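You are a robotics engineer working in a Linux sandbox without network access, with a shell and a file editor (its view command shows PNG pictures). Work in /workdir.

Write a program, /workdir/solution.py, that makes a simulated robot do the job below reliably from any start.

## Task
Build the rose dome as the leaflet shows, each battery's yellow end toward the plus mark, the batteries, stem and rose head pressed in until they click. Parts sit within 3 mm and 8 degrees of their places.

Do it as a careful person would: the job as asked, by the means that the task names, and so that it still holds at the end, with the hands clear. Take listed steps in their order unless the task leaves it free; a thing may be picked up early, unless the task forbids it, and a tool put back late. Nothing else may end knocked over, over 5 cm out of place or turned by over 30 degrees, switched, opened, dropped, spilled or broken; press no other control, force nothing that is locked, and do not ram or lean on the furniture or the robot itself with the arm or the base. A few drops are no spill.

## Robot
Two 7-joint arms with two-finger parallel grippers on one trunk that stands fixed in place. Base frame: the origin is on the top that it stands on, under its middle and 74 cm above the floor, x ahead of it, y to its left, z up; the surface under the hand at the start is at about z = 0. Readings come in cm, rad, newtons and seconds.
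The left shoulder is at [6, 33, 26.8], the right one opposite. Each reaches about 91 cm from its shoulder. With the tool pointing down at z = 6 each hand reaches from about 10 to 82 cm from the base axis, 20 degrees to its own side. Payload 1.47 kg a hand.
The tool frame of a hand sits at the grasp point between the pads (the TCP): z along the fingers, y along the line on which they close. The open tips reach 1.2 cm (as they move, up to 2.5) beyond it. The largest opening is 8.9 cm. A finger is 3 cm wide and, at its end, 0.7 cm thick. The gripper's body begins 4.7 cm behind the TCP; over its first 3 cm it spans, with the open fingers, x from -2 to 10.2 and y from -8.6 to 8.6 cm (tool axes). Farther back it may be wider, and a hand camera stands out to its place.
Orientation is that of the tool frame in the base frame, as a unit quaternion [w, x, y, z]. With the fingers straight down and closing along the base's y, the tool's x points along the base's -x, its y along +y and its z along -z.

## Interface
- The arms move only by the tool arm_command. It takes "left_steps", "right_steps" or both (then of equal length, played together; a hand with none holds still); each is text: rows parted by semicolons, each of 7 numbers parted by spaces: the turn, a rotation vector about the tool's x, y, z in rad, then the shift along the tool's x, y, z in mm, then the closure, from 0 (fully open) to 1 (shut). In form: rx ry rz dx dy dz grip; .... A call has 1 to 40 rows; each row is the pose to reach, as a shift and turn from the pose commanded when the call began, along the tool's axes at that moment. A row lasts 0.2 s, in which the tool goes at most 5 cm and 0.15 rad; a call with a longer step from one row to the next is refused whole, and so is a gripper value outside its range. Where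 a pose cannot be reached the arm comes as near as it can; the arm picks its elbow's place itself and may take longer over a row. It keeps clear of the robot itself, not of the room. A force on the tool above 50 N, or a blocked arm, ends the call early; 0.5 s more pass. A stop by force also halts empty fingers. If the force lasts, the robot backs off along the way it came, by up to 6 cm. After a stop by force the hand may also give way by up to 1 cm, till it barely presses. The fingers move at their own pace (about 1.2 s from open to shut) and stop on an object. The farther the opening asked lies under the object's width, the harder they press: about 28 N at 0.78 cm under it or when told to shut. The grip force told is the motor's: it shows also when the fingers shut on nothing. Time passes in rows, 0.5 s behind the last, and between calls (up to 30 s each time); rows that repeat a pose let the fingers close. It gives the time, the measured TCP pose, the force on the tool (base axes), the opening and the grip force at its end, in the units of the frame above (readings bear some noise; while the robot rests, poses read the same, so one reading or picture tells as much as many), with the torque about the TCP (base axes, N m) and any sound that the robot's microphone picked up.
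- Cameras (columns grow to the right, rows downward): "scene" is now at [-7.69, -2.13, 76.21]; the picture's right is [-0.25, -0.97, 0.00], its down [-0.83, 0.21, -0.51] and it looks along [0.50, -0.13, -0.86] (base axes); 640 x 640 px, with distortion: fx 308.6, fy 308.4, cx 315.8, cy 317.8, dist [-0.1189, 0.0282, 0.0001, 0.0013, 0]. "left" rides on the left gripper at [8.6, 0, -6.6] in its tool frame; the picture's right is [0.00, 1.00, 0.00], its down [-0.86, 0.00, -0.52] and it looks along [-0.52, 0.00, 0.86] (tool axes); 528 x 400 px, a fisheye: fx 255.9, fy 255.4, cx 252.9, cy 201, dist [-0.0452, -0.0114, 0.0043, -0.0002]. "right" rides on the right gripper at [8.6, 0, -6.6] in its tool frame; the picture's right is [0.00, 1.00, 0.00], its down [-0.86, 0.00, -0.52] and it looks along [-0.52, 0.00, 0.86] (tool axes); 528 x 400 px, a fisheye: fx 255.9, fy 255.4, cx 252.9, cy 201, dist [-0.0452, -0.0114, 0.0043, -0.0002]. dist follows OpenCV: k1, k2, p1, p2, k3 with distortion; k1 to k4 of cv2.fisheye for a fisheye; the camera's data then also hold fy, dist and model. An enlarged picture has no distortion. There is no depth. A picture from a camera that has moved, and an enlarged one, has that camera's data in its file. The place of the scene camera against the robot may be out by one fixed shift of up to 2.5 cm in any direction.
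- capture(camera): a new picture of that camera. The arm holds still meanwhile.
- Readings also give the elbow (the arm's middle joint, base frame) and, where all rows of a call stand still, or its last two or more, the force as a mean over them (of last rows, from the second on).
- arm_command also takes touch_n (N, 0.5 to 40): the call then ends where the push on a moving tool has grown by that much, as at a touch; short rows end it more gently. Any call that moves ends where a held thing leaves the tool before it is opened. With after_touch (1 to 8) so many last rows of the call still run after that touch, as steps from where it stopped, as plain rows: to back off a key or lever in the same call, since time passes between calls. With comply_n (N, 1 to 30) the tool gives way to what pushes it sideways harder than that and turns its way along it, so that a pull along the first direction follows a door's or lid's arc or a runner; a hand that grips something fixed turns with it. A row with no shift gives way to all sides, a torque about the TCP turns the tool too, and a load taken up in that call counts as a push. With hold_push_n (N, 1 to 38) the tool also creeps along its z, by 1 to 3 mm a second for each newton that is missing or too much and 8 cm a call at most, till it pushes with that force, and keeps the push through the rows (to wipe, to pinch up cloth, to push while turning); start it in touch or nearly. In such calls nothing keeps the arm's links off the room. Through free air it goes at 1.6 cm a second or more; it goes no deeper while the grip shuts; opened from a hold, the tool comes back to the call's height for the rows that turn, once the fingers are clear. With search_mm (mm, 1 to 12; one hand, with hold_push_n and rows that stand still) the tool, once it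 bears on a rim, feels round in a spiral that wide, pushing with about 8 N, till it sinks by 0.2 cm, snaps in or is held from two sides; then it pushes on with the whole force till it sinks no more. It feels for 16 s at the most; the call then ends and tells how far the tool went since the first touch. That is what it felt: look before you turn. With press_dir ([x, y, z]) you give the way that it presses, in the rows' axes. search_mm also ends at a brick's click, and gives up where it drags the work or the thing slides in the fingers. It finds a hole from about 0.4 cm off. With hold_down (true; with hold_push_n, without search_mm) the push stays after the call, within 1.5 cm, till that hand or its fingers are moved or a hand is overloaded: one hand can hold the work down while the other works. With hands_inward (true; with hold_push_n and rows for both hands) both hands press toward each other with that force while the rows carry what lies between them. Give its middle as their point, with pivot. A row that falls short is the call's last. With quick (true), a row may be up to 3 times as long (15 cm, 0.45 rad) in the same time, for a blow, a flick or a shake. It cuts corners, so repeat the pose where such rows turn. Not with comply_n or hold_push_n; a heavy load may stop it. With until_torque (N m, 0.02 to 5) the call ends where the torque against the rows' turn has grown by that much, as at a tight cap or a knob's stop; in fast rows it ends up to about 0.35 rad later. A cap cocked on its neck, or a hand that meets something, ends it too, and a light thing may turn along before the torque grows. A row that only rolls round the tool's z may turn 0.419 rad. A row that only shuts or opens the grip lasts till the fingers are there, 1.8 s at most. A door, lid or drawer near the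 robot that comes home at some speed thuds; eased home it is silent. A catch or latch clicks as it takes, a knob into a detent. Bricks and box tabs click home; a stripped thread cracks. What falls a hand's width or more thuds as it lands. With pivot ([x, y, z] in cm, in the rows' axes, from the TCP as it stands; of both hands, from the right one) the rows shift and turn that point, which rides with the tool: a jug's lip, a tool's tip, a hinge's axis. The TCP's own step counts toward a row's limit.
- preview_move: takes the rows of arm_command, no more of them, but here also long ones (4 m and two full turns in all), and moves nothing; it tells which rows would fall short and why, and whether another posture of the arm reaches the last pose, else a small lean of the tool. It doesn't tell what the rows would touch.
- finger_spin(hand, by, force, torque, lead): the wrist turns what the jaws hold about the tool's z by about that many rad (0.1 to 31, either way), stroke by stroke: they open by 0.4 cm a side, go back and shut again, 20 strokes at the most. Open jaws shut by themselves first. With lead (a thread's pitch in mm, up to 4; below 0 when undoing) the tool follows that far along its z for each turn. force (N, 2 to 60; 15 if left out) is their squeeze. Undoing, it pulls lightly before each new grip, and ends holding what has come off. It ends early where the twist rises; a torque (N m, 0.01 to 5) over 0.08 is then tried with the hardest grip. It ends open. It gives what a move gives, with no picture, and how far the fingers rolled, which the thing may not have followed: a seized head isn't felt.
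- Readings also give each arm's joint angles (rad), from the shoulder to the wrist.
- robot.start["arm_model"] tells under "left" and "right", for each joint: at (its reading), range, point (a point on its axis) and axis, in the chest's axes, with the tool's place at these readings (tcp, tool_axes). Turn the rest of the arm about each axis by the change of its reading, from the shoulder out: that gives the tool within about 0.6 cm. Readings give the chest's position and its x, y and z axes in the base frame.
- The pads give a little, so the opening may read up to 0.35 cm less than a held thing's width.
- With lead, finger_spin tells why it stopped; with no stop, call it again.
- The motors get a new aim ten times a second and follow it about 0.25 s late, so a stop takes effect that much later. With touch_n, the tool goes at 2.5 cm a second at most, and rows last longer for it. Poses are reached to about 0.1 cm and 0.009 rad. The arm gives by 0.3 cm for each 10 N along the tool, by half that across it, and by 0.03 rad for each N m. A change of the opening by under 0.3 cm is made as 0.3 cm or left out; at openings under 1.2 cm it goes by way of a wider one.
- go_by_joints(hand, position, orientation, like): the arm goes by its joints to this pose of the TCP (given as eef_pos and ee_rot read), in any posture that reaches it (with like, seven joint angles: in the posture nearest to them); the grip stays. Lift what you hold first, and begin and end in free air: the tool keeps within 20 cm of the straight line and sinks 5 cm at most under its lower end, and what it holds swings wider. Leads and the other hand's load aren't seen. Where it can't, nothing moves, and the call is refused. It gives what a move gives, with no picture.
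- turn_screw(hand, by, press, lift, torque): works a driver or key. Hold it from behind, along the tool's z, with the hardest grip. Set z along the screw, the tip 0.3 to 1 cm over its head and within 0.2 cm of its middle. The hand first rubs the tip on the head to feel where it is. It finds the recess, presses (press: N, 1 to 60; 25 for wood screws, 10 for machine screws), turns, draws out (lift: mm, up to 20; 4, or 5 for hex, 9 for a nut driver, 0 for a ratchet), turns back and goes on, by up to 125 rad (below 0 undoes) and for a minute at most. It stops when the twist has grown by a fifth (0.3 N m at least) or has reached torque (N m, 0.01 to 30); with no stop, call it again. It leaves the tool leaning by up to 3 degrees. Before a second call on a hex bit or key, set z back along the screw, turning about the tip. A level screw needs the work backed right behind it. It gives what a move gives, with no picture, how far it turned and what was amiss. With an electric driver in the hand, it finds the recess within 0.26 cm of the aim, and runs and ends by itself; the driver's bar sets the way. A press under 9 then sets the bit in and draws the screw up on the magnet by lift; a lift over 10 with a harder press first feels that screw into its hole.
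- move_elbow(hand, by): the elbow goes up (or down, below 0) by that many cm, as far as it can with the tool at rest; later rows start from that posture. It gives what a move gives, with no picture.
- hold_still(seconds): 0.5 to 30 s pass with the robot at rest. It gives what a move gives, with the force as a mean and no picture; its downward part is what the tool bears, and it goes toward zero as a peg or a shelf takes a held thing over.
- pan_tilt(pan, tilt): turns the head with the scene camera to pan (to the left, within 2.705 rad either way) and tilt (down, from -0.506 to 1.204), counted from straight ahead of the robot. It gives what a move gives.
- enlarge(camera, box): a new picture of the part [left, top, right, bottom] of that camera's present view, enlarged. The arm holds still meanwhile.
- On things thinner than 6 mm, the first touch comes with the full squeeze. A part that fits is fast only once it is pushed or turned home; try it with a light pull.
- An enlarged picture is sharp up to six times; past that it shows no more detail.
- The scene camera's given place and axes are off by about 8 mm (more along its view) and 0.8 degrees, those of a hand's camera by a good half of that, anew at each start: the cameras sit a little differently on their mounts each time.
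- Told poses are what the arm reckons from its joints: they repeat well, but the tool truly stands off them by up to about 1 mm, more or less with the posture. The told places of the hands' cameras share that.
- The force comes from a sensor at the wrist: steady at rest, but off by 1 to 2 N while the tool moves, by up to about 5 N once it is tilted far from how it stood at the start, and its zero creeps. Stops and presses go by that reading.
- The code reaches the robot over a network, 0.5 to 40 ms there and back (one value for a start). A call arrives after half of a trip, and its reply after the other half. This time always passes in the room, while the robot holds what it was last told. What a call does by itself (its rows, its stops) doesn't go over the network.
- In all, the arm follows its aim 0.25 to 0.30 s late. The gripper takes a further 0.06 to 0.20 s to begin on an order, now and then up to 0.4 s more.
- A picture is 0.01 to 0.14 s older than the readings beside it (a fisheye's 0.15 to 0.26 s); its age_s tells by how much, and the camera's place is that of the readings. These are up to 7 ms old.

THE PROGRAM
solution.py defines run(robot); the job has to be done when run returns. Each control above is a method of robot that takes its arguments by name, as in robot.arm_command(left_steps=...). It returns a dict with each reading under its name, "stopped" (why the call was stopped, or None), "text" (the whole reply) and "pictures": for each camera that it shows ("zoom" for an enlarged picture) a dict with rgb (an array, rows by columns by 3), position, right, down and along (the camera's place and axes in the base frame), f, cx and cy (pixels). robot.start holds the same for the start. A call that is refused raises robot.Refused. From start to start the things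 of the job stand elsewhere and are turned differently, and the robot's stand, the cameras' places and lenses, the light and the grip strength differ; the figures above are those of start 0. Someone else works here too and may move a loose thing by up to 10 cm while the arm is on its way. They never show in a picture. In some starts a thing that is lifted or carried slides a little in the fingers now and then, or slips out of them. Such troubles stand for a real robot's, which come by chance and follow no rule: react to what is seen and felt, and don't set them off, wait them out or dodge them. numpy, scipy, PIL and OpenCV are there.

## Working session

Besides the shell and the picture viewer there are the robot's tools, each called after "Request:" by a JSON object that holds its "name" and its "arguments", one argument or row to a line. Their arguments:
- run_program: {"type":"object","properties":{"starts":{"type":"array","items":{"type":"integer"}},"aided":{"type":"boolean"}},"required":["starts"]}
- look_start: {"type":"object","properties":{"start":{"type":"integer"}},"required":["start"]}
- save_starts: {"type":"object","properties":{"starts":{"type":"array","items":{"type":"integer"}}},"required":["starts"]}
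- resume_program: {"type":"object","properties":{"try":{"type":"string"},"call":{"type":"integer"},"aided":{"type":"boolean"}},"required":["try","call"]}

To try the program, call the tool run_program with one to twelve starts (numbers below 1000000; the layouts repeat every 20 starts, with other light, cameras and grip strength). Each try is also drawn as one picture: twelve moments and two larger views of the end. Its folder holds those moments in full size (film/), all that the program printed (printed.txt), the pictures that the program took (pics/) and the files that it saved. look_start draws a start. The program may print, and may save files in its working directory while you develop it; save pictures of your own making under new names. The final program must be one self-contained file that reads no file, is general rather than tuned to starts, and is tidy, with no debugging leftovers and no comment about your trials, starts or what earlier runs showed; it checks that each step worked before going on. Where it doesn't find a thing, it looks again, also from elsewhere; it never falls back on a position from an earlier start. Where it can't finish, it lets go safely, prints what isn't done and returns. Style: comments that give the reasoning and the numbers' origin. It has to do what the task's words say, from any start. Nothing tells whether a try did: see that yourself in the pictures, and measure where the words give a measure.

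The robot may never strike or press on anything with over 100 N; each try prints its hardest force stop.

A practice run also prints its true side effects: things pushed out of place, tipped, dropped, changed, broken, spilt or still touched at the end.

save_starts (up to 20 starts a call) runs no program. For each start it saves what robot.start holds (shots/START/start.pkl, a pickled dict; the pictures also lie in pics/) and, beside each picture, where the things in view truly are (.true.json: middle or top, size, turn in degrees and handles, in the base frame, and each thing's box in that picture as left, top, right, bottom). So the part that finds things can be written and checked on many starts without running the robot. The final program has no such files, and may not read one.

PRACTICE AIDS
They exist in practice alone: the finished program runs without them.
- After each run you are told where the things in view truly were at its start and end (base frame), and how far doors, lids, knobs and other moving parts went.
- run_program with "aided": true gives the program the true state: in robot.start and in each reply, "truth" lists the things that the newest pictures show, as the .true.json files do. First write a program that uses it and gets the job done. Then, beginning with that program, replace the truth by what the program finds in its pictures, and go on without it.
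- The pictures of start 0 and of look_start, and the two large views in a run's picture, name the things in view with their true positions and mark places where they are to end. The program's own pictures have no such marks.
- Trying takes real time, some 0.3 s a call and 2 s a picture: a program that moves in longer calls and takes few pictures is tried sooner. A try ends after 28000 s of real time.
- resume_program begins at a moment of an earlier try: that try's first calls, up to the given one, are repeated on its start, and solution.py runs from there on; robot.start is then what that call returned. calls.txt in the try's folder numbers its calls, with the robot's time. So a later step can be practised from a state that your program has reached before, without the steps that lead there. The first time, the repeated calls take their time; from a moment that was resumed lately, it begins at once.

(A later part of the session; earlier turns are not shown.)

```bash
cd /workdir; cat dev/f_table.py dev/g_cell.py dev/y_dev.py
```

```text
# ---------------------------------------------------------------- what is known of the table

# The top, the wall behind it, and the mast of the scene camera: foot, neck, bar and leaning post.
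ROOM = [lambda points: points[..., 2], lambda points: 76 - points[..., 0],
        cylinder([0, 0], 5, 4.5), cylinder([0, 0], 3.5, 8), block(Pose([-1, 0, 8.7]), np.array([7, 1.8, 1.2])),
        block(Pose([-9.5, 0, 45], rot(-0.26 * Y)), np.array([1.2, 1, 37]))]
FEET = np.array([[6, 33], [6, -33], [0, 0]])   # of the arms and of the mast


def unseen(points):
    """While the tall things are not found, they may be anywhere but right at the arms' feet."""
    at_foot = length(points[..., None, :2] - FEET[:2]).min(-1) < 15
    return np.where(at_foot, 50.0, points[..., 2] - LEAFLET_TOP - 0.5)


class Table:
    """The things and where they were last seen."""

    def __init__(self):
        self.leaflet, self.boards, self.base, self.parts = Leaflet(), make_boards(), Base(), make_parts()
        self.cover, self.ring, self.stem = self.parts[2:5]
        self.rose, self.dome = self.parts[8:10]
        # Plain shapes are looked for last, when the others have claimed their places.
        self.things = [self.leaflet, *self.boards, self.base] + [self.parts[i] for i in (2, 8, 9, 10, 0, 1, 5, 6, 3, 7, 4)]
        self.blind = True     # a tall thing may stand anywhere
        self.base_yaw = 0.0   # kept for when the cover hides the marks that show it

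    def built(self):
        return [self.base] + [part for part in self.parts if part.seat is not None]

    def obstacles(self, ignore=()):
        return ROOM + [unseen] * self.blind + [distance for thing in self.things for distance in
                                               (thing.obstacles() if thing.pose and thing not in ignore else [])]

    def record(self, thing, pose):
        """Note a thing's pose; what is built into the base goes with the base."""
        thing.pose = pose
        if pose:
            thing.last_place = thing.place
        if thing is self.base:
            self.base_yaw = pose.yaw if pose else self.base_yaw
            for part in self.built()[1:]:
                part.pose = pose and pose * part.seat
        board = self.boards[0]
        if thing is self.stem and pose and board.pose and board.pose.inverse()(pose.p)[0] > 0:
            board.pose = board.pose * upright([0, 0, 0], np.pi)   # the stem tells its ends apart

    def on_base(self, thing):
        return bool(self.base.pose and length((thing.place - self.base.place)[:2]) < 4)

    def floor(self, p):
        """The height of what a thing at p stands on."""
        return max([0.0] + [board.half[2] for board in self.boards
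                            if board.pose and (np.abs(board.pose.inverse()(p))[:2] < board.half[:2]).all()])

    def possible(self, thing, p, view):
        """Not so, if another thing is there, or the leaflet is in the way: it shows the parts too."""
        if not -5 < p[0] < 75.5 or length(p[:2] - FEET).min() < 7:
            return False
        if sum(length((p - miss)[:2]) < 1.5 for miss in thing.misses) > 1:
            return False
        if thing is self.leaflet:
            return p[0] > 35 and abs(p[1]) < 35
        if self.leaflet.pose:
            way = p + np.linspace(0.02, 1, 40)[:, None] * (view.camera.p - p)
            if self.leaflet.obstacles()[0](way).min() < -0.3:
                return False
        return not any(other is not thing and other.pose and other.seat is None and other.core and thing.core
                       and length((other.place - p)[:2]) < other.core + thing.core - 0.5
                       for other in self.things)

    def looks(self, thing):
        """The thing as it shows from above at this stage of the build."""
        if thing is self.base and self.cover.seat:
            return self.base.domed if self.dome.seat else self.base.covered
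        return thing

    def spot(self, thing, views, near=None, radius=34.0, strict=1.0):
        """Scan the views for a thing, near a place or under each camera; records it if it is seen."""
        shown = self.looks(thing)
        plan = turned(Pose(thing.raised * UP), shown.plan)
        hits = [(score, pose, view) for view in views
                for pose, score in scan(view, plan, shown.yaws(), view.camera.p if near is None else near, radius, shown.pitch)
                if score > 0.6 * shown.sure and self.possible(thing, pose.p, view)]

        def merit(hit):
            """A second view that agrees settles close calls."""
            same = [score for score, pose, view in hits if view is not hit[2] and length(pose.p - hit[1].p) < 2.5]
            return hit[0] + 0.15 * max(same, default=0)
        sure = [hit for hit in hits if hit[0] >= strict * shown.sure]
        if not sure:
            return False
        _, pose, view = max(sure, key=merit)
        # On a board, it is nearer to the camera along the same line of sight.
        higher = max(0, self.floor(pose.p) - thing.raised) if thing.core else 0
        sight = view.camera.p - pose.p - plan[:, 2].mean() * UP
        pose = pose.shifted(higher * sight / sight[2] + thing.raised * UP)
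        self.record(thing, thing.from_scan(pose, view) if shown is thing else upright(pose.p, self.base_yaw))
        return True

    def refresh(self, view, things):
        """Bring up to date those things that the view should show; gives what is no longer to be seen."""
        missing = []
        for thing in things:
            if thing.pose and (thing is self.base or not self.on_base(thing)):
                place = thing.place
                if view.shows(upright(at_height(place, thing.raised), thing.pose.yaw)(self.looks(thing).plan[:, :3])).mean() > 0.85:
                    # Someone may have moved it by up to 10 cm; if not, a fainter trace in its place will do.
                    if not any(self.spot(thing, [view], place, *how) for how in ((2.5,), (13,), (1.5, 0.65))):
                        missing.append(thing)
                    elif length((thing.place - place)[:2]) > 1.5: log("MOVED", thing.name, place, thing.place)   #D
        return missing

# ---------------------------------------------------------------- looking round

# From 55 cm up, seven pictures cover the top within the arms' reach: (hand, x, y).
SURVEY = [(0, 52, 36), (0, 26, 44), (0, 22, 8), (1, 46, -2), (1, 44, -36), (1, 24, -48), (1, 16, -14)]
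# Views of the base that tell a camera's shift from its turn: (bearing, lean, distance, to the side).
CALIBRATION = [(-2, 0, 24, 0), (-1, -0.37, 22, 9), (0, 0, 30, -11), (0, 0.24, 20, 0), (1, -0.28, 26, -9), (2, 0, 22, 9)]
# Pairs of moves of the tool that give two views some 8 cm apart, with their costs; rolling needs the least room.
SIGHTS = [(Pose(a * Y), Pose(b * Y), cost)
          for a, b, cost in ((-4.5, 4.5, 0), (4.5, -4.5, 0), (7, 0, 1.5), (-7, 0, 1.5), (-2.5, 2.5, 3))]
SIGHTS.append((Pose(R=rot(-0.4 * UP)), Pose(R=rot(0.4 * UP)), 4))


class Cell(Table):
    """The two arms at the table, and how they look at it."""

    def __init__(self, robot):
        super().__init__()
        self.robot, self.last, self.clicks = robot, robot.start, 0
        self.calibrated = False
        self.hands = [Hand(self, "left"), Hand(self, "right")]

    def note(self, reply):
        """Take in the robot's reply; it may tell of a click, or that a part has slipped out."""
        self.last = reply
        self.clicks += "snap" in str(reply.get("heard"))
        if reply.get("heard"): log("HEARD", reply["heard"])   #D
        for hand in self.hands:
            if hand.part and ("left the tool" in str(reply["stopped"]) or not hand.grips(hand.part)):
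                log("SLIP", hand.part.name, hand.pose(hand.held.p), hand.gap, hand.reading("finger_force"), reply["stopped"])   #D
                part, hand.part, hand.aim = hand.part, None, hand.pose
                part.last_place = hand.pose((hand.held * Pose(part.middle)).p)
                raise Lost(part, "has slipped out of the fingers")

    def park(self, hand):
        """Out to its own side and high up, where it is in nobody's way."""
        place = np.array([-4, 74 * np.sign(hand.chain.shoulder[1]), 38])
        if length(hand.pose.p - place) > 5 and hand.go([[Pose(place, pointing_down(side))] for side in ROUND]) is None:
            raise Trouble(f"the {hand.name} arm finds no way to the side")

    def overhead(self, hand, point, height=42.0):
        """Bring the camera over point, and the hand higher than any loose thing. False if it can't."""
        self.park(hand.other)
        R = pointing_down(0, -0.3)   # so the point lies clear of the fingers in the picture
        point = at_height(point, 0)
        tool = hand.vantage(Pose(point + height * UP - R @ hand.camera.p, R), point + beads(6, 2, 0, 12)[:, :3])
        side = heading(bearing(R[:, 0]))
        spins = [upright(point, turn) * Pose(-point) for turn in ROUND]
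        for lower in (0, 4, 9, 15):
            for shifts in ([0], [7, -7], [14, -14]):
                ways = [[spin * tool.shifted(by * side - lower * UP)] for by in shifts for spin in spins]
                if hand.go(ways, need=1.5) is not None:
                    return True
        return False

    def survey_view(self, which, x, y):
        hand, point = self.hands[which], np.array([x, y, 0.0])
        views = [hand.shot(point, 31)] if self.overhead(hand, point, 55) else []
        if views and hand.mount.p.any(): show("find", views, [])   #D
        return views

    def survey(self):
        """Find all things, and find out how the hands' cameras truly sit."""
        for hand in self.hands:
            hand.follow([Pose(at_height(hand.aim.p, max(hand.aim.p[2], 38)), hand.aim.R)], step=4)
        views = [(self.hands[spot[0]], view) for spot in SURVEY for view in self.survey_view(*spot)]
        for thing in self.things:
            self.spot(thing, [view for _, view in views])
        for thing in (self.leaflet, self.dome, self.base):
            if thing.pose is None:
                self.find(thing)
        self.blind = False
        for hand in self.hands[::-1]:
            self.calibrate(hand)
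        self.calibrated = True
        for hand, view in views:
            view.camera = view.told * hand.mount
        for thing in self.things:
            if thing.pose and thing is not self.base:
                near = thing.place
                self.spot(thing, [view for _, view in views if view.shows(near)], near, 4, 0.8)
        log_things(self)   #D

    def find(self, thing):
        """Look for a thing where it last was, then from all the survey's places and from beside them."""
        log("FIND", thing.name)   #D
        self.record(thing, None)
        self.blind |= thing in (self.dome, self.base)
        near = thing.last_place[:2]
        spots = [(int(near[1] < 0), *near)] + sorted(SURVEY, key=lambda spot: length(spot[1:] - near))
        if not any(self.spot(thing, self.survey_view(which, x + dx, y + dy))
                   for dx, dy in ((0, 0), (7, -7), (-6, 7)) for which, x, y in spots):
            raise Trouble(f"the {thing.name} is nowhere to be seen")
        self.blind = not all(tall.pose for tall in (self.leaflet, self.dome, self.base))

    def glance(self, hand, thing):
        """Look down on a thing and its neighbours before the hand goes among them."""
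        place = thing.place
        if not self.overhead(hand, place):
            raise Trouble(f"the {hand.name} hand finds no way over the {thing.name}")
        view = hand.shot(at_height(place, 0), 22)
        # Small things are easily mixed up as long as the cameras are not calibrated.
        missing = self.refresh(view, self.things[1:] if self.calibrated else [self.base, self.dome])
        show(f"glance_{thing.name}", view, [(t.pose, t.outline) for t in self.things if t.pose])   #D
        log("glance", thing.name, hand.name, thing.place, "missing", [t.name for t in missing])   #D
        if self.dome in missing or thing in missing:
            raise Lost(self.dome if self.dome in missing else thing)

    def own_fingers(self, hand):
        """A view of the fingertips, their edges in it, and the tool's pose that goes with the told camera."""
        hand.set_gap(1.5)
        hand.follow([self.backdrop(hand, hand.aim(2 * UP), 2.0)])
        view, outline = hand.shot(hand.pose(2 * UP), 3.0), tips_outline(hand.gap)
        view.tool = None   # so that the fingers don't count as hiding themselves
        tool = view.told * hand.camera.inverse()
        guesses = [tool.shifted(by * view.camera.axis) for by in np.linspace(-1.8, 1.8, 13)]
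        seen, _ = fit([view], outline, search(view, outline, guesses, 1.8, view.camera.axis)[0], [0.5] * 3 + [0.02] * 3)
        *edges, weights = find_edges(view, seen, outline, 0.06)
        show("tips", view, [(seen, outline)])   #D
        return view, (*edges, weights * (weights.mean() > 0.85)), tool

    def calibrate(self, hand):
        """The camera's true mount, from six views of the base; done again if the base was moved meanwhile."""
        for _ in range(3):
            try:
                self.glance(hand, self.base)
            except Lost as lost:
                self.find(lost.thing)
            middle = self.base.pose(3 * UP)
            outward = bearing(middle - hand.chain.shoulder)
            views, poses = [], []
            self.park(hand.other)
            for side, lean, away, aside in CALIBRATION:
                changes = [(turn, back) for turn in (0, 0.3, -0.3, 0.6, -0.6) for back in (0, 6)]
                ways = []
                for turn, back in changes:
                    R = pointing_down(outward + side + turn, lean)
                    ways.append([Pose(middle + R @ (aside * Y - hand.camera((away + back) * UP)), R)])
                # Things are known to about 2 cm so far.
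                if hand.go(ways, [3 * abs(turn) + 0.3 * back for turn, back in changes], need=3.0) is not None:
                    view = hand.shot(middle, 6.5)
                    pose, score = locate([view], base_outline, [self.base.pose], 2.5, [1, 1, 1, 0.05, 0.05, 0.1])
                    if score > 0.5:
                        views.append(view)
                        poses.append(pose)
            self.overhead(hand, middle)
            if len(views) >= 4:
                found = [find_edges(view, pose, base_outline, 0.06) for view, pose in zip(views, poses)]
                hand.camera.p = np.mean([view.tool.inverse()(view.told.p) for view in views], 0)
                tips, edges, tool = self.own_fingers(hand)
                mount, base = calibrate(views + [tips], found + [edges], poses[0], tool)
                m0, _ = calibrate(views + [tips], found + [(*edges[:3], 0 * edges[3])], poses[0], tool)   #D
                log("tips", hand.name, edges[3].mean().round(2), "free", [round(float(beside(tips, tool, edges, tips.told * m0)[i].mean()), 3) for i in (np.r_[0:8, 16:24], np.r_[8:16], np.r_[24:32])], m0.p)   #D
                misses = [length(view.pixels(pose(DECK * UP)) - view.pixels(base(DECK * UP), view.told * mount))
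                          / view.scale(base.p) for view, pose in zip(views, poses)]
                log("mount", hand.name, mount.p, rotvec(mount.R), base.p, np.degrees(base.yaw).round(1), np.array(misses))   #D
                if max(misses) < 0.25:
                    hand.mount = mount
                    return self.record(self.base, base)
        raise Trouble(f"the {hand.name} camera does not get a steady view of the base")

    def sight(self, hand, near, points, then=(), touched=None):
        """Two pictures of points, from either side of the pose near; None if there is no room.

        They are taken in a posture from which the hand can go on through the poses then, so
        that the arm's own errors are the same in looking and in working.
        """
        self.park(hand.other)
        # Leaning more than this, the camera would look level, into the clutter of the room.
        near = near * Pose(R=rot(max(0, np.arcsin(-near.R[2, 0]) - 0.45) * Y))
        for back in (0, 3, 8, 15):
            start = near.shifted(back * unit(UP - near.axis))
            pairs = [(start * a, start * b) for a, b, _ in SIGHTS]
            pairs = [(hand.vantage(a, points), hand.vantage(b, points)) for a, b in pairs] + pairs
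            ways = [[a, a.toward(b, 0.5), b, *(b.toward(pose, 0.5) for pose in then[:1]), *then] for a, b in pairs]
            chosen = hand.go(ways, [cost + plain for plain in (0, 3) for _, _, cost in SIGHTS], touched=touched)
            if chosen is not None:
                views = [hand.shot(points, 1.3)]
                hand.glide(ways[chosen][2])
                return views + [hand.shot(points, 1.3)]
        return None

    def backdrop(self, hand, point, radius):
        """A pose near by in which the camera sees this part of the hand's load against the bare table."""
        tool = hand.aim
        shifts = np.arange(0, 15.1, 2.5)[:, None] * heading(ROUND)[:, None]
        places = (tool.p + shifts).reshape(-1, 3)
        q, ok = hand.chain.solve(places, np.tile(tool.R, (len(places), 1, 1)), np.tile(hand.q, (len(places), 1)))
        ok &= (hand.room(q, hand.gap) > 1.5) & (np.abs(q - hand.q).max(1) < 0.8)
        eye = tool(hand.camera.p)
        farther = np.linspace(1.2, eye[2] / max(eye[2] - point[2], 2), 12)[:, None]
        cone = np.hstack([eye + farther * (point - eye), farther * radius])
        bare = room_left(cone + np.pad(places - tool.p, ((0, 0), (0, 1)))[:, None], self.obstacles()[2:])
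        merit = np.minimum(bare, 0).reshape(len(ROUND), -1) - 0.1 * length(shifts)
        # A place counts only if those on the way to it are free as well.
        merit[:, 1:][~np.minimum.accumulate(ok.reshape(merit.shape)[:, 1:], 1)] = -np.inf
        return Pose(places[merit.argmax()], tool.R)

# dev helpers
import pickle, time, sys
from PIL import Image
np.set_printoptions(precision=2,suppress=True,linewidth=220,legacy='1.25')
_log=[None,0,time.process_time()]
def log(*a):
    if _log[0] is None: _log[0]=open('log.txt','a')
    print(*a,file=_log[0],flush=True)
def keep(name,view):
    d={k:((v.p,v.R) if isinstance(v,Pose) else v) for k,v in view.__dict__.items() if k not in('shades','rgb')}
    Image.fromarray(view.rgb).save(name+'.png'); pickle.dump(d,open(name+'.pkl','wb'))
def load(name):
    v=View.__new__(View); d=pickle.load(open(name,'rb'))
    v.__dict__={k:(Pose(*x) if k in('told','camera','tool') and x is not None else x) for k,x in d.items()}; v.__dict__.setdefault('gap',8.88); v.__dict__.setdefault('load',())
    if 'rgb' not in d: v.rgb=np.array(Image.open(name[:-4]+'.png').convert('RGB'))
    return v
def draw(view,pose,outline,name=None,im=None,col=(255,0,255)):
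    im=view.rgb.copy() if im is None else im
    for u in in_picture(view,pose,outline)[1]: cv2.circle(im,(int(round(u[0]*16)),int(round(u[1]*16))),20,col,-1,cv2.LINE_AA,4)
    if name: Image.fromarray(im).save(name+'.png')
    return im
def show(name,views,marks):
    _log[1]+=1; name='%03d_%s'%(_log[1],name.split()[-1] if ' ' not in name else name.split('_')[0]+'_'+name.split()[-1])
    views=views if isinstance(views,list) else [views]; ims=[]
    for k,v in enumerate(views):
        keep(f'v{name}{k}',v); im=v.rgb.copy()
        for j,(p,o) in enumerate(marks): draw(v,p,o,im=im,col=((255,0,255),(0,255,255))[j%2])
        ims.append(cv2.resize(im,(528,528)))
    Image.fromarray(np.hstack(ims)).save(f's{name}.jpg',quality=85); pickle.dump([(p.p,p.R) for p,_ in marks],open(f'm{name}.pkl','wb')); log('  [%s cpu %.0f]'%(name,time.process_time()-_log[2]))
def log_things(c):
    log('things',[(t.name.split()[-1],t.pose and t.place.round(1).tolist()) for t in c.things])
def _pp(p): return p and (p.p,p.R)
def checkpoint(j,part):
    k=j.parts.index(part)
    pickle.dump(dict(clock=j.last['clock'],yaw=j.base_yaw,things=[(_pp(t.pose),_pp(t.seat),t.last_place) for t in j.things],
        hands=[(_pp(h.mount),_pp(h.camera),_pp(h.aim),h.closure) for h in j.hands]),open(f'cp{k}.pkl','wb'))
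def resumed(j):
    import glob,os
    if j.last['clock']<1: return False
    d=pickle.load(open('/workdir/resume.pkl','rb')); P=lambda x:x and Pose(*x)
    for t,(a,b,c) in zip(j.things,d['things']): t.pose,t.seat,t.last_place=P(a),P(b),c
    for h,(a,b,c,e) in zip(j.hands,d['hands']): h.mount,h.camera,h.aim,h.closure=P(a),P(b),P(c),e
    j.base_yaw=d['yaw']; j.blind=False; j.calibrated=True; return True

import os
def start_no():
    try: return int(os.getcwd().split('start')[-1].split('/')[0])
    except Exception: return -1
def true_of(j,part,near,hand):
    T=[t for t in j.robot.capture(camera='scene').get('truth',[])+j.robot.capture(camera=hand.name).get('truth',[]) if t['name'].split()[-1]==part.name.split()[-1]]
    return min(T,key=lambda t:length((np.array(t['centre'])-near)[:2]),default=None)
def shake_off(j,hand,rnd,side=4.5,tilt=.6):
    part=hand.part; hand.glide(hand.aim*Pose([0,rnd.uniform(-side,side),0]))
    c=hand.aim(hand.held.p); w=unit(rnd.normal(size=3)*[1,1,0])*rnd.uniform(.3,1)*tilt*(not part.heavy)
    ends=[hand.aim.turned(rot(a*UP)@w,c).shifted(.7*UP) for a in ROUND]
    cost=hand.postures([[hand.aim,hand.aim.toward(e,.5),e] for e in ends],hand.gap)[0]
    if np.isfinite(cost.min()): hand.go([[ends[rnd.choice(np.flatnonzero(np.isfinite(cost)))]]])
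    hand.part=None; part.last_place=c
    hand.closure=float(np.clip(1-(hand.gap+1.5)/FULL_GAP,0,1)); v=rnd.normal(size=3)*[.35,.35,0]
    hand.send([hand.aim.shifted(v*k) for k in range(1,5)]); log('DROPPED',part.name,c,w); return c
def experiment(j):
    n=start_no(); log('start',n,os.getcwd())
    if not 1000<=n<2000: return False
    rnd=np.random.default_rng(n); j.survey(); P=j.parts
    for k in (3,5,6,7,10,4,8,2)[:8 if n%2 else 6]:
      part=P[k]
      try:
        log('=====',part.name,j.last['clock'])
        hand=j.take(part,j.ways_aside)
        if hand is None: continue
        hand.go([[w[0].shifted(rnd.uniform(4,12)*UP)*hand.held.inverse()] for w in j.ways_aside(part)])
        c=shake_off(j,hand,rnd,1,1.3); j.overhead(hand,c); t=true_of(j,part,c,hand); log('TRUE',part.name,t)
        if not t: continue
        vs=[hand.shot(at_height(c,0),31)]; c=np.array(t['centre']); j.overhead(hand,c); vs+=[hand.shot(at_height(c,0),22)]; hand.set_gap(7)
        for sd in (0,2.0,4.0):
            for d in (0,.5,-.5):
                v=j.sight(hand,Pose(at_height(c,9),pointing_down(sd+d)),c+beads(4,0,0,8)[:,:3])
                if v: vs+=v; break
        show('drop_'+part.name,vs,[]); pickle.dump((t,[_pp(x.pose) for x in j.things]),open(f't{_log[1]:03d}.pkl','wb')); j.overhead(hand,c)
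        part.pose=Pose(c,rot(np.radians(t['yaw'])*UP)@rot(np.radians(t['tilt'])*Y)).shifted(0*UP); part.pose=Pose(c-part.pose.R@(part.top/2*UP),part.pose.R); part.seat=None; j.things.remove(part); ROOM.append(cylinder(c,4,3))
      except Exception as e: log('TROUBLE',repr(e)); j.let_go()
    return True
```

```bash
cd /workdir; cat dev/c_cam.py dev/d_parts.py
```

```text
# ---------------------------------------------------------------- pictures

class View:
    """A picture with its camera: maps points of the base frame to pixels and back."""

    def __init__(self, picture, mount=Pose(), tool=None, gap=FULL_GAP, load=()):
        self.rgb, self.tool, self.gap, self.load = picture["rgb"], tool, gap, load
        axes = np.column_stack([picture[k] for k in ("right", "down", "along")])
        self.told = Pose(picture["position"], Rotation.from_matrix(axes).as_matrix())
        self.camera = self.told * mount
        self.focal = np.array([picture["f"], picture.get("fy", picture["f"])])
        self.centre = np.array([picture["cx"], picture["cy"]])
        self.model, self.dist = picture.get("model"), picture.get("dist")
        self.size = np.array(self.rgb.shape[1::-1])

    def pixels(self, points, camera=None):
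        c = (camera or self.camera).inverse()(points)
        flat = c[..., :2] / np.maximum(c[..., 2:], 1e-3)
        k = self.dist
        if self.model == "fisheye":
            angle = np.arctan2(length(c[..., :2]), c[..., 2])
            flat = unit(c[..., :2]) * (angle * np.polyval([*k[::-1], 1], angle ** 2))[..., None]
        elif k is not None:
            a, b, r2 = flat[..., 0], flat[..., 1], np.minimum((flat ** 2).sum(-1), 4)
            s = np.polyval([k[4], k[1], k[0], 1], r2)
            flat = np.stack([a * s + 2 * k[2] * a * b + k[3] * (r2 + 2 * a * a),
                             b * s + k[2] * (r2 + 2 * b * b) + 2 * k[3] * a * b], -1)
        return flat * self.focal + self.centre

    def rays(self, pixels):
        """Directions through these pixels; for enlarged pictures, which have no distortion."""
        flat = (np.asarray(pixels, float) - self.centre) / self.focal
        return unit(np.concatenate([flat, np.ones_like(flat[..., :1])], -1)) @ self.camera.R.T

    @cached_property
    def shades(self):
        """Log of the colours, so that a step between two colours is the same in any light."""
        return np.log(cv2.GaussianBlur(self.rgb.astype(np.float32), (0, 0), 1.0) + 10)

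    def scale(self, point):
        """Pixels per cm at this point."""
        return self.focal[0] / max(self.camera.axis @ (point - self.camera.p), 5.0)

    def shows(self, points):
        """Which points lie in the picture and not behind the camera's own fingers or their load."""
        pixels = self.pixels(points)
        seen = ((pixels > 3) & (pixels < self.size - 4)).all(-1)
        if self.tool is not None:
            back, tip = self.tool.inverse(), tip_reach(self.gap)
            eye = back(self.camera.p)
            way = back(points) - eye + 1e-9
            for side in (1, -1):
                corners = np.array([[-FINGER_HALF, side * (self.gap / 2 - 0.04), -9],
                                    [FINGER_HALF, side * (self.gap / 2 + 1.3), tip + 0.1]])
                hits = (corners[:, None] - eye) / way.reshape(-1, 3)
                enter, leave = hits.min(0).max(1), hits.max(0).min(1)
                seen &= ~((enter < leave) & (enter < 1.03)).reshape(seen.shape)
            for *middle, radius in self.load:
                share = np.clip(way @ (middle - eye) / (way ** 2).sum(-1), 0, 1)
                seen &= length(eye + share[..., None] * way - middle) > radius
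        return seen


def sample(image, pixels):
    pixels = np.asarray(pixels, np.float32)
    return cv2.remap(image, pixels[..., 0], pixels[..., 1], cv2.INTER_LINEAR,
                     borderMode=cv2.BORDER_REPLICATE)


# ---------------------------------------------------------------- fitting outlines

# An outline is a function from the eye's place, in the thing's own frame, to rows of 12
# numbers: a point on a visible edge, the edge's direction, the way out of the shape, and
# a cue, weights on log red, green and blue whose sum is higher inside than outside.
DARK = np.array([-0.33, -0.33, -0.33])
BRIGHT = -DARK
YELLOW = np.array([0.4, 0.4, -0.8])
GREEN = np.array([-1.0, 0.8, -0.2])
RED = np.array([0.8, -0.9, -0.1])
WOOD = np.array([1.6, -1.0, -0.8])
PAPER = np.array([-2.0, 0.0, 2.0])
ANY = np.zeros(3)   # any change of colour


def edge_rows(points, along, out, cue):
    return np.hstack([np.broadcast_to(a, np.shape(points)) for a in (points, along, out, cue)])


def rim(z, radius, cue, eye=None, side=1, middle=(0, 0), n=40):
    """A level circle; with eye only its near half (side 1) or far half (side -1)."""
    out = heading(np.arange(n) * TURN / n)
    if eye is not None:
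        out = out[side * (out @ eye - radius) > 0.1 * length(eye[:2])]
    return edge_rows(at_height(middle, z) + radius * out, np.cross(UP, out), out, cue)


def stroke(a, b, out, cue, n=10):
    """A straight edge from a to b."""
    a, b = np.array(a, float), np.array(b, float)
    return edge_rows(a + np.linspace(0.08, 0.92, n)[:, None] * (b - a), unit(b - a), out, cue)


def flanks(low, high, radius, cue, eye, n=10):
    """The two straight sides of an upright cylinder; none when it is seen end on."""
    if length(eye[:2]) < max(1.5 * radius, 0.15 * abs(eye[2])):
        return np.zeros((0, 12))
    spread = np.arccos(radius / length(eye[:2]))
    outs = heading(bearing(eye) + np.array([spread, -spread]))
    return np.vstack([stroke(radius * out + low * UP, radius * out + high * UP, out, cue, n)
                      for out in outs])


def turned(pose, rows):
    """Rows given in the frame pose."""
    return np.hstack([pose(rows[:, :3]), rows[:, 3:6] @ pose.R.T, rows[:, 6:9] @ pose.R.T, rows[:, 9:]])


def moved(pose, outline):
    """The outline of a thing that has this pose."""
    return lambda eye: turned(pose, outline(pose.inverse()(eye)))


def all_round(outline):
    """The points of an outline, seen from above and from four sides."""
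    return np.vstack([outline(100 * UP + 60 * way)[:, :3] for way in (X, Y, -X, -Y)])


def in_picture(view, pose, outline):
    """The outline's visible rows, with their pixels and outward normals in the picture."""
    rows = outline(pose.inverse()(view.camera.p))
    rows = rows[view.shows(pose(rows[:, :3]))]
    pixels = view.pixels(pose(rows[:, :3]))
    along, out = (view.pixels(pose(rows[:, :3] + 0.01 * rows[:, k:k + 3])) - pixels for k in (3, 6))
    normals = unit(along)[:, ::-1] * [1, -1]
    return rows, pixels, normals * np.sign((normals * out).sum(1, keepdims=True))


def contrast(steps, cues):
    """How well colour steps (inside minus outside; last axis) agree with their cues."""
    return np.where(cues.any(-1), (steps * cues).sum(-1), length(steps) * 0.58)


def find_edges(view, pose, outline, reach):
    """For each outline point the best edge within reach cm, across the outline.

    Gives the points, the edges' pixels, their normals and their weights (0: no edge).
    """
    rows, pixels, normals = in_picture(view, pose, outline)
    if not len(rows):
        return rows[:, :3], pixels, normals, np.zeros(0)
    span = max(reach * view.scale(pose.p), 3.5)
    pitch = max(0.5, span / 30)
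    across = np.arange(-span - 3 * pitch, span + 3 * pitch, pitch)
    grid = pixels[:, None] + across[:, None] * normals[:, None]
    sideways = normals[:, None, ::-1] * [1, -1]
    profile = sum(sample(view.shades, grid + s * sideways) for s in (-1.5, 0, 1.5)) / 3
    blur = max(1.0, pitch)
    # Scaled so that a sharp edge gives about the size of its step.
    steps = -ndimage.gaussian_filter1d(profile, blur / pitch, axis=1, order=1) * (3 + 2 * blur) / pitch
    strength = contrast(steps, rows[:, None, 9:])
    peaks = (strength[:, 1:-1] >= strength[:, :-2]) & (strength[:, 1:-1] > strength[:, 2:])
    merit = np.sqrt(np.maximum(strength[:, 1:-1], 0)) * peaks * np.exp(-(across[1:-1] / span) ** 2)
    best, each = merit.argmax(1) + 1, np.arange(len(rows))
    left, top, right = (strength[each, best + k] for k in (-1, 0, 1))
    offset = across[best] + pitch * np.clip((left - right) / (2 * (left - 2 * top + right) - 1e-9), -1, 1)
    weights = np.clip((top - 0.05) / 0.12, 0, 1) * (merit.max(1) > 0)
    return rows[:, :3], pixels + offset[:, None] * normals, normals, weights


def beside(view, pose, edges, camera=None):
    """How far (cm) an outline's points lie beside the edges that were found for them."""
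    points, pixels, normals, _ = edges
    return ((view.pixels(pose(points), camera) - pixels) * normals).sum(1) / view.scale(pose.p)


def solve_edges(misses, weights, spread, tolerance, start):
    """Robust Gauss-Newton: the numbers, expected within spread of 0, that make misses small."""
    x = start.copy()
    for _ in range(4):
        miss = misses(x)
        J = np.column_stack([(misses(x + 1e-4 * e) - miss) / 1e-4 for e in np.eye(len(x))])
        # Neighbouring edge points err together, so each counts as a quarter of a measurement.
        w = weights / (1 + (miss / tolerance) ** 2) ** 2 / (2 * tolerance) ** 2
        x -= np.linalg.solve(J.T @ (J * w[:, None]) + np.diag(spread ** -2.0),
                             J.T @ (w * miss) + x / spread ** 2)
    return x


def fit(views, outline, guess, spread, reach=0.3, frame=np.eye(3)):
    """Move the pose guess till the outline lies on the edges in all views.

    spread: how far the guess may be off along (cm) and about (rad) the axes of frame.
    Gives the pose and the share of the outline that has an edge on it.
    """
    def posed(x):
        return Pose(guess.p + frame @ x[:3], rot(frame @ x[3:]) @ guess.R)

    def misses(x):
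        return np.concatenate([beside(view, posed(x), edges) for view, edges in zip(views, found)])

    x, finest = np.zeros(6), 1.0 / min(view.scale(guess.p) for view in views)
    for share in (1, 0.7, 0.45, 0.3, 0.2, 0.2):
        found = [find_edges(view, posed(x), outline, reach * share) for view in views]
        weights = np.concatenate([f[3] for f in found])
        if weights.sum() < 6:
            return guess, 0.0
        x = solve_edges(misses, weights, np.array(spread, float), max(reach * share / 3, finest), x)
    return posed(x), float(np.mean(weights * (np.abs(misses(x)) < max(0.035, 1.5 * finest))))


def search(view, outline, guesses, reach, level=UP):
    """Slide each guess across the picture by up to reach cm; gives the best pose and its score.

    The shift is made in the plane at right angles to level.
    """
    scale = view.scale(guesses[0].p)
    shrink = max(1.0, reach * scale / 40, scale / 30)
    image = cv2.GaussianBlur(view.shades, (0, 0), 0.6 * shrink)
    n = int(reach * scale / shrink) + 1
    shifts = np.mgrid[-n:n + 1, -n:n + 1].reshape(2, -1).T * shrink
    shifts = shifts[length(shifts) <= reach * scale + shrink]
    best = guesses[0], 0.0
    for guess in guesses:
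        rows, pixels, normals = in_picture(view, guess, outline)
        if len(rows) < 8:
            continue
        grid, side = pixels[:, None] + shifts, 1.5 * shrink * normals[:, None]
        strength = contrast(sample(image, grid - side) - sample(image, grid + side), rows[:, None, 9:])
        score = np.tanh(strength / 0.25).mean(0)
        if score.max() > best[1]:
            anchor = guess(rows[:, :3].mean(0))
            ray = view.rays(view.pixels(anchor) + shifts[score.argmax()])
            reached = view.camera.p + ray * (level @ (anchor - view.camera.p)) / (level @ ray)
            best = guess.shifted(reached - anchor), float(score.max())
    return best


def scan(view, rows, yaws, middle, radius, pitch):
    """Try an outline, as seen from above, at every place of the table near middle and at each yaw.

    Gives the best few poses with their scores (0 to 1).
    """
    n, margin = int(radius / pitch), int(length(rows[:, :2]).max() / pitch) + 3
    grid = at_height(middle, 0) + pitch * np.mgrid[-n - margin:n + margin + 1, -n - margin:n + margin + 1,
                                                   0:1][..., 0].transpose(1, 2, 0)
    image = cv2.GaussianBlur(view.shades, (0, 0), max(0.01, 0.5 * pitch * view.scale(at_height(middle, 0)) - 1))
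    # The picture is laid flat once for each height and cue, so that trying all places is a shift.
    kinds, kind = np.unique(np.column_stack([np.round(2 * rows[:, 2]) / 2, rows[:, 9:]]), axis=0, return_inverse=True)
    flat = [sample(image @ np.float32(k[1:] / 0.3), view.pixels(grid + k[0] * UP)) for k in kinds]
    scores = np.zeros((len(yaws), 2 * n + 1, 2 * n + 1), np.float32)
    for score, yaw in zip(scores, yaws):
        at = turned(upright([0, 0, 0], yaw), rows)
        inside, outside = (np.rint(at[:, :2] / pitch + s * at[:, 6:8]).astype(int) + margin for s in (-1.1, 1.1))
        for k, (a, b), (c, d) in zip(kind.ravel(), inside, outside):
            step = flat[k][a:a + 2 * n + 1, b:b + 2 * n + 1] - flat[k][c:c + 2 * n + 1, d:d + 2 * n + 1]
            score += np.clip(step, -1, 1, out=step)
    places = grid[margin:-margin, margin:-margin]
    best = scores.max(0) / len(rows) * view.shows(places + rows[:, 2].max() * UP)
    found = []
    for _ in range(6):
        i, j = np.unravel_index(best.argmax(), best.shape)
        found.append((upright(places[i, j], yaws[scores[:, i, j].argmax()]), float(best[i, j])))
        best[length(places - places[i, j]) < 1.5 + 0.3 * margin * pitch] = 0
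    return found


def crossing(eyes, points, guess):
    """Where the lines from the eyes through these points meet; guess settles what they leave open."""
    across = [np.eye(3) - np.outer(way, way) for way in unit(np.array(points) - eyes)]
    weak = 0.001 * np.eye(3)
    return np.linalg.solve(sum(across) + weak, sum(a @ eye for a, eye in zip(across, eyes)) + weak @ guess)


def locate(views, outline, guesses, reach, spread):
    """Find an outline within reach cm of one of the guesses in each view, then fit it in all."""
    found = [search(view, outline, guesses, reach) for view in views]
    best = max(found, key=lambda f: f[1])[0]
    middle = best.R @ outline(100 * UP)[:, :3].mean(0)
    points = [pose.p + middle for pose, _ in found]
    met = crossing([view.camera.p for view in views], points, best.p + middle) - middle
    if spread[2] > 0.1 and length(met - best.p) < 3 * spread[2] + 0.3:
        best = Pose(met, best.R)
    return fit(views, outline, best, spread)


def calibrate(views, found, guess, tool):
    """The camera's true pose in its told frame; gives that mount and the thing's pose.

    All views but the last show one thing that stands on the table near the pose guess, the last
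    one shows the hand's own fingertips with the tool at tool. found: their edges in each view.
    """
    def unpack(x):
        return Pose(x[:3], rot(x[3:6])), upright(at_height(guess.p, 0) + x[6:9], guess.yaw + x[9])

    def misses(x):
        mount, pose = unpack(x)
        return np.concatenate([beside(view, tool if view is views[-1] else pose, edges, view.told * mount)
                               for view, edges in zip(views, found)])

    # A mount is off by about 5 mm and half a degree; the arm knows the table's height to 1 mm.
    spread = np.array([0.5, 0.5, 0.5, 0.01, 0.01, 0.01, 2, 2, 0.03, 0.2])
    # The arm's own errors don't enter the view of the fingertips, so that counts for much more.
    weights = np.concatenate([edges[3] for edges in found[:-1]] + [25 * found[-1][3]])
    x = np.zeros(10)
    for tolerance in (1.0, 0.3, 0.1):
        x = solve_edges(misses, weights, spread, tolerance, x)
    return unpack(x)


# ---------------------------------------------------------------- the parts' outlines

# Sizes are in cm, measured on the parts with the calibrated hand cameras. Each part's frame
# has its origin in the middle of its foot and z up, as it stands in the finished dome.
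DECK, POST_TOP, POST_R = 2.4, 6.4, 0.675   # base: its deck and the post in the middle
PLINTH_R, PLINTH_TOP = 7.37, 1.6           # its marble foot, on which the dome stands
MARK_X, MARK_R = 3.41, 1.065               # the plus mark lies toward +x, the minus toward -x
CRADLE_Y, CRADLE_Z = 2.9, 2.63             # the floors of the two battery cradles
CELL_R, CELL_HALF = 0.72, 2.47             # battery; its yellow end lies toward +x
STEM_R, PIN_R, STEM_LENGTH = 0.29, 0.33, 7.7
HUB_R, HUB_HOLE = 0.65, 0.35               # the tubes of the leaves and of the rose head
DOME_R, KNOB_R, KNOB_TOP, FLANGE = 6.05, 1.07, 20.8, 18.0
BLOOM_Z, BLOOM_R = 4.2, 2.5                # the rose head's red ball
LEAFLET_BACK, LEAFLET_TOP = 14.3, 26.5     # its top edge, from its lower one


def base_outline(eye):
    rows = [rim(DECK, MARK_R, YELLOW, middle=(MARK_X, 0)), rim(DECK, MARK_R, GREEN, middle=(-MARK_X, 0)),
            rim(POST_TOP, POST_R, DARK, eye, -1, n=24), flanks(DECK + 0.5, POST_TOP, POST_R, DARK, eye)]
    for y in (CRADLE_Y, -CRADLE_Y):
        for side in (1, -1):
            z = DECK if side * (eye[1] - y) > 0 else CRADLE_Z
            edge = y + side * 0.675
            rows.append(stroke((-1.3, edge, z), (1.3, edge, z), side * Y, DARK, 6))
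    return np.vstack(rows)


def upright_battery(eye):
    """With its yellow end up; the colour changes 1 cm from the middle."""
    rows = [flanks(-CELL_HALF, 1.0, CELL_R, GREEN, eye), flanks(1.0, CELL_HALF, CELL_R, YELLOW, eye, 6)]
    for z, radius, out, cue in ((1.0, CELL_R, -1, YELLOW - GREEN), (-CELL_HALF, CELL_R - 0.04, -1, GREEN),
                                (CELL_HALF, CELL_R - 0.04, 1, YELLOW)):
        face_shows = z != 1.0 and out * (eye[2] - z) > 0   # the end faces are green
        edge = rim(z, radius, GREEN if face_shows else cue, at_height(eye, 0), -1 if face_shows else 1, n=16)
        edge[:, 6:9] = out * UP
        rows.append(edge)
    return np.vstack(rows)


battery_outline = moved(Pose(CELL_R * UP, rot(np.pi / 2 * Y)), upright_battery)


def mouth(z, way, radius, hole, cue, eye):
    """The open end of a tube at height z, facing up (way 1) or down: its hole, its lit face and its silhouette."""
    face_shows = way * (eye[2] - z) > 0
    edge = rim(z, radius, cue, eye, -1 if face_shows else 1, n=24)
    edge[:, 8] = way
    if way * (eye[2] - z) < 0.2 * length(eye[:2]):
        return edge
    return np.vstack([rim(z, hole, DARK, n=24), rim(z, radius, BRIGHT, eye, 1, n=24), edge])


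def tube(height, radius, hole, cue, eye):
    """A short upright tube, seen from any side."""
    # Through a wide hole one sees the edge of its far end against what lies behind.
    near, far = (height, 0) if eye[2] > height / 2 else (0, height)
    through = rim(far, hole, -cue, n=24)
    sights = through[:, :3] + (eye - through[:, :3]) * (near - far) / (eye[2] - far)
    return np.vstack([mouth(height, 1, radius, hole, cue, eye), mouth(0, -1, radius, hole, cue, eye),
                      through[length(sights[:, :2]) < hole - 0.15]])


def moss_outline(eye):
    """The cover's outer edge: all that shows of it when the rose stands over its collar."""
    return np.vstack([rim(2.35, 5.0, GREEN, eye, -1), rim(0, 5.22, GREEN, eye, 1)])


def cover_outline(eye):
    return np.vstack([mouth(4.0, 1, 1.21, 0.75, -YELLOW, eye), moss_outline(eye)])


def post_outline(eye):
    """The post's top, as it shows inside the cover's collar."""
    return np.vstack([rim(POST_TOP, 0.43, DARK, n=24), rim(POST_TOP, POST_R - 0.04, BRIGHT, n=24)])


def ring_outline(eye):
    lamps = [rim(1.1, 0.185, YELLOW, middle=1.755 * heading(k * TURN / 8), n=6) for k in range(8)]
    return np.vstack([rim(1.1, 2.2, BRIGHT, n=32), rim(1.1, 1.3, DARK, n=24), *lamps])


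def stem_outline(eye):
    return np.vstack([flanks(2.6, STEM_LENGTH - 0.2, STEM_R, GREEN, eye, 20),
                      rim(STEM_LENGTH - 0.05, STEM_R - 0.04, GREEN, eye, -1, n=16),
                      rim(2.0, HUB_R, GREEN, eye, -1, n=16), rim(1.6, HUB_R, GREEN, eye, 1, n=16)])


def shaft_outline(low, top, eye):
    """The bare end of the stem in the build, where it has all colours behind it."""
    return np.vstack([flanks(low, top - 0.1, STEM_R, ANY, eye, 14), rim(top - 0.05, STEM_R - 0.04, ANY, eye, -1, n=24)])


def stem_foot_outline(eye):
    """What shows of the stem below the fingers that hold it: its collar and the pin under that."""
    collar = rim(1.6, HUB_R, GREEN, eye, 1, n=48)
    return np.vstack([flanks(0.1, 1.0, PIN_R, GREEN, eye), rim(0.02, PIN_R, GREEN, eye, 1, n=24), collar[abs(collar[:, :3] @ unit(np.cross(eye, UP))) > PIN_R]])


def blades(corners, count, cue):
    """So many like leaves round the z axis; corners: one leaf's edge, anticlockwise."""
    rows = []
    for k in range(count):
        edge = np.transpose(corners) @ rot(k * TURN / count * UP).T
        rows += [stroke(a, b, unit(np.cross(b - a, UP)), cue, 2) for a, b in zip(edge, edge[1:])]
    return np.vstack(rows)


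def leaves_outline(height, count, corners):
    edges = blades(corners, count, GREEN)
    return lambda eye: np.vstack([edges, tube(height, HUB_R, HUB_HOLE, GREEN, eye), flanks(0, 0.8, HUB_R, GREEN, eye, 4)])


pair_outline = leaves_outline(1.8, 2, [[0.89, 1.44, 2.23, 3.02, 3.81, 4.68, 3.81, 3.02, 2.23, 1.44, 0.89],
                                       [-0.53, -0.88, -1.08, -0.99, -0.62, 0.0, 0.9, 1.27, 1.44, 1.14, 0.68],
                                       [0.86, 1.25, 1.6, 1.51, 1.65, 1.5, 1.62, 1.71, 1.5, 1.12, 0.99]])
trio_outline = leaves_outline(1.8, 3, [[0.8, 1.15, 1.65, 2.15, 2.65, 3.21, 2.65, 2.15, 1.65, 1.15, 0.8],
                                       [-0.21, -0.41, -0.58, -0.61, -0.47, -0.07, 0.71, 0.97, 0.98, 0.71, 0.38],
                                       [0.85, 1.19, 1.39, 1.38, 1.47, 1.25, 1.51, 1.48, 1.41, 1.13, 0.91]])
star_outline = leaves_outline(1.2, 5, [[0.89, 1.25, 1.61, 1.91, 1.61, 1.25, 0.89],
                                       [-0.34, -0.39, -0.27, 0.0, 0.27, 0.39, 0.34],
                                       [1.03, 1.12, 1.08, 1.02, 1.08, 1.12, 1.03]])
TAILS = turned(Pose(R=rot(np.radians(-50) * UP)), blades(
    [[1.6, 2.8, 3.7, 4.63, 4.62, 3.7, 2.8, 1.6], [-0.46, -0.59, -0.67, -0.75, 1.08, 0.84, 0.61, 0.33],
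     [0.55, 0.53, 0.35, 0.16, 0.16, 0.35, 0.53, 0.55]], 2, RED))


def bow_outline(eye):
    """Its ring and two flat tails; the loops, along x, look different from every side."""
    return np.vstack([tube(1.39, 1.49, 1.16, RED, eye), TAILS])


def socket_outline(eye):
    """The green tube under the rose head, seen from any side."""
    rows = [flanks(0, 1.1, HUB_R - 0.02, GREEN, eye), rim(0, HUB_R - 0.02, GREEN, eye, 1 if eye[2] > 0 else -1, n=24)]
    if eye[2] < -0.3 * length(eye[:2]):
        rows.append(rim(0, HUB_HOLE, DARK, n=12))
    return np.vstack(rows)


def knob_outline(eye):
    """The gold knob on the dome, and as much of its flange as the knob does not hide."""
    flange = np.vstack([rim(FLANGE, 1.7, YELLOW, eye, -1, n=48), rim(FLANGE - 0.4, 1.7, YELLOW, eye, 1, n=48)])
    way = eye - flange[:, :3]
    sights = flange[:, :3] + np.linspace(0, KNOB_TOP - FLANGE + 0.4, 8)[:, None, None] * way / way[:, 2:]
    return np.vstack([flange[length(sights[..., :2]).min(0) > KNOB_R + 0.08], rim(KNOB_TOP - 0.05, 0.95, YELLOW, eye, -1, n=32),
                      flanks(KNOB_TOP - 1.1, KNOB_TOP - 0.4, KNOB_R, YELLOW, eye, 4)])


def band_outline(eye):
    """The dome's glass hardly shows; the gold band round its foot does."""
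    return np.vstack([rim(0, DOME_R - 0.05, YELLOW + DARK, eye, 1, n=64), rim(0.35, DOME_R, YELLOW + DARK, eye, -1, n=64)])


def near_arc(z, radius, cue, half, eye):
    """A level circle up to the angle half on either side of the eye; the dome's glass blurs the rest."""
    rows = rim(z, radius, cue, n=72)
    return rows[rows[:, 6:9] @ heading(bearing(eye)) > np.cos(half)]


plinth_outline = partial(near_arc, PLINTH_TOP, PLINTH_R, PAPER, 1.2)
dome_foot_outline = partial(near_arc, 0, DOME_R - 0.06, DARK, 0.9)   # on the marble its band is a dark line


def tips_outline(gap):
    """The ends and outer edges of the hand's own fingers, in the tool frame."""
    tip, outer = tip_reach(gap), gap / 2 + 0.73
    rows = np.vstack([stroke((FINGER_HALF, outer - 0.4, tip), (FINGER_HALF, outer, tip), UP, DARK, 8),
                      stroke((FINGER_HALF, outer, tip), (FINGER_HALF, outer, tip - 1.5), Y, DARK, 8)])
    return lambda eye: np.vstack([rows, rows * ([1, -1, 1] * 3 + [1] * 3)])


def slab_outline(half_x, half_y, top):
    corners = [(half_x, -half_y, top), (half_x, half_y, top), (-half_x, half_y, top), (-half_x, -half_y, top)]
    corners = np.array(corners + corners[:1])
    edges = np.vstack([stroke(a, b, unit(np.cross(b - a, UP)), WOOD, 14) for a, b in zip(corners, corners[1:])])
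    return lambda eye: edges


def leaflet_outline(eye):
    """Its sloping face: the lower edge runs along y through the origin, the top lies toward +x."""
    foot, top = np.array([0, 21, 0.1]), np.array([0.55 * LEAFLET_BACK, 21, 0.55 * LEAFLET_TOP])
    flip = np.array([1, -1, 1])
    return np.vstack([stroke(foot, foot * flip, -X, PAPER, 24), stroke(foot, top, Y, PAPER, 14),
                      stroke(foot * flip, top * flip, -Y, PAPER, 14)])
```

```bash
cd /workdir; tail -45 solution.py; ls runs | tail -30; grep -h -E "sq|SLIP|closed" runs/041_start83/log.txt | head -60
```

```text
    hand.closure=float(np.clip(1-(hand.gap+1.5)/FULL_GAP,0,1)); v=rnd.normal(size=3)*[.35,.35,0]
    hand.send([hand.aim.shifted(v*k) for k in range(1,5)]); log('DROPPED',part.name,c,w); return c
def experiment(j):
    n=start_no(); log('start',n,os.getcwd())
    if not 1000<=n<2000: return False
    rnd=np.random.default_rng(n); j.survey(); P=j.parts
    for k in (3,5,6,7,10,4,8,2)[:8 if n%2 else 6]:
      part=P[k]
      try:
        log('=====',part.name,j.last['clock'])
        hand=j.take(part,j.ways_aside)
        if hand is None: continue
        hand.go([[w[0].shifted(rnd.uniform(4,12)*UP)*hand.held.inverse()] for w in j.ways_aside(part)])
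        c=shake_off(j,hand,rnd,1,1.3); j.overhead(hand,c); t=true_of(j,part,c,hand); log('TRUE',part.name,t)
        if not t: continue
        vs=[hand.shot(at_height(c,0),31)]; c=np.array(t['centre']); j.overhead(hand,c); vs+=[hand.shot(at_height(c,0),22)]; hand.set_gap(7)
        for sd in (0,2.0,4.0):
            for d in (0,.5,-.5):
                v=j.sight(hand,Pose(at_height(c,9),pointing_down(sd+d)),c+beads(4,0,0,8)[:,:3])
                if v: vs+=v; break
        show('drop_'+part.name,vs,[]); pickle.dump((t,[_pp(x.pose) for x in j.things]),open(f't{_log[1]:03d}.pkl','wb')); j.overhead(hand,c)
        part.pose=Pose(c,rot(np.radians(t['yaw'])*UP)@rot(np.radians(t['tilt'])*Y)).shifted(0*UP); part.pose=Pose(c-part.pose.R@(part.top/2*UP),part.pose.R); part.seat=None; j.things.remove(part); ROOM.append(cylinder(c,4,3))
      except Exception as e: log('TROUBLE',repr(e)); j.let_go()
    return True

def run(robot):
    j=Job(robot); j.survey(); bow=j.parts[10]; n=start_no()
    for k in range(9):
        sq=(2.7,2.5,2.3)[(k+n)%3]
        if bow.pose is None: break
        bow.squeeze=sq; bow.widths=(1.0,3.1); bow.tries*=0; g=[]
        try:
            log('=====',sq,bow.name,0)
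            hand=j.take(bow,j.ways_aside)
            if not hand: log('none'); break
            for d in (6*UP,8*UP,-14*UP):
                hand.follow([hand.aim.shifted(d)],step=3.5); g.append((hand.gap,hand.reading('finger_force')))
            j.gauge_held(hand); log('RES',sq,g)
            j.set_down(hand,[[j.origin.shifted(6*UP),j.origin]])
        except Trouble as e:
            log('TROUBLE',e,g)
            try:
                j.let_go()
                if bow.pose is None: j.find(bow)
            except Trouble: return
036_start1103
036_start1107
036_start1113
036_start1208
036_start1216
036_start1305
036_start1311
036_start1409
036_start1417
036_start83
036_start85
037_start3
038_start1003
038_start1007
038_start1008
038_start1013
038_start1016
038_start83
038_start85
038_start87
038_start88
038_start93
039_start85
039_start93
040_start93
041_start113
041_start87
041_start88
041_start90
041_start93grep: runs/041_start83/log.txt: No such file or directory
```

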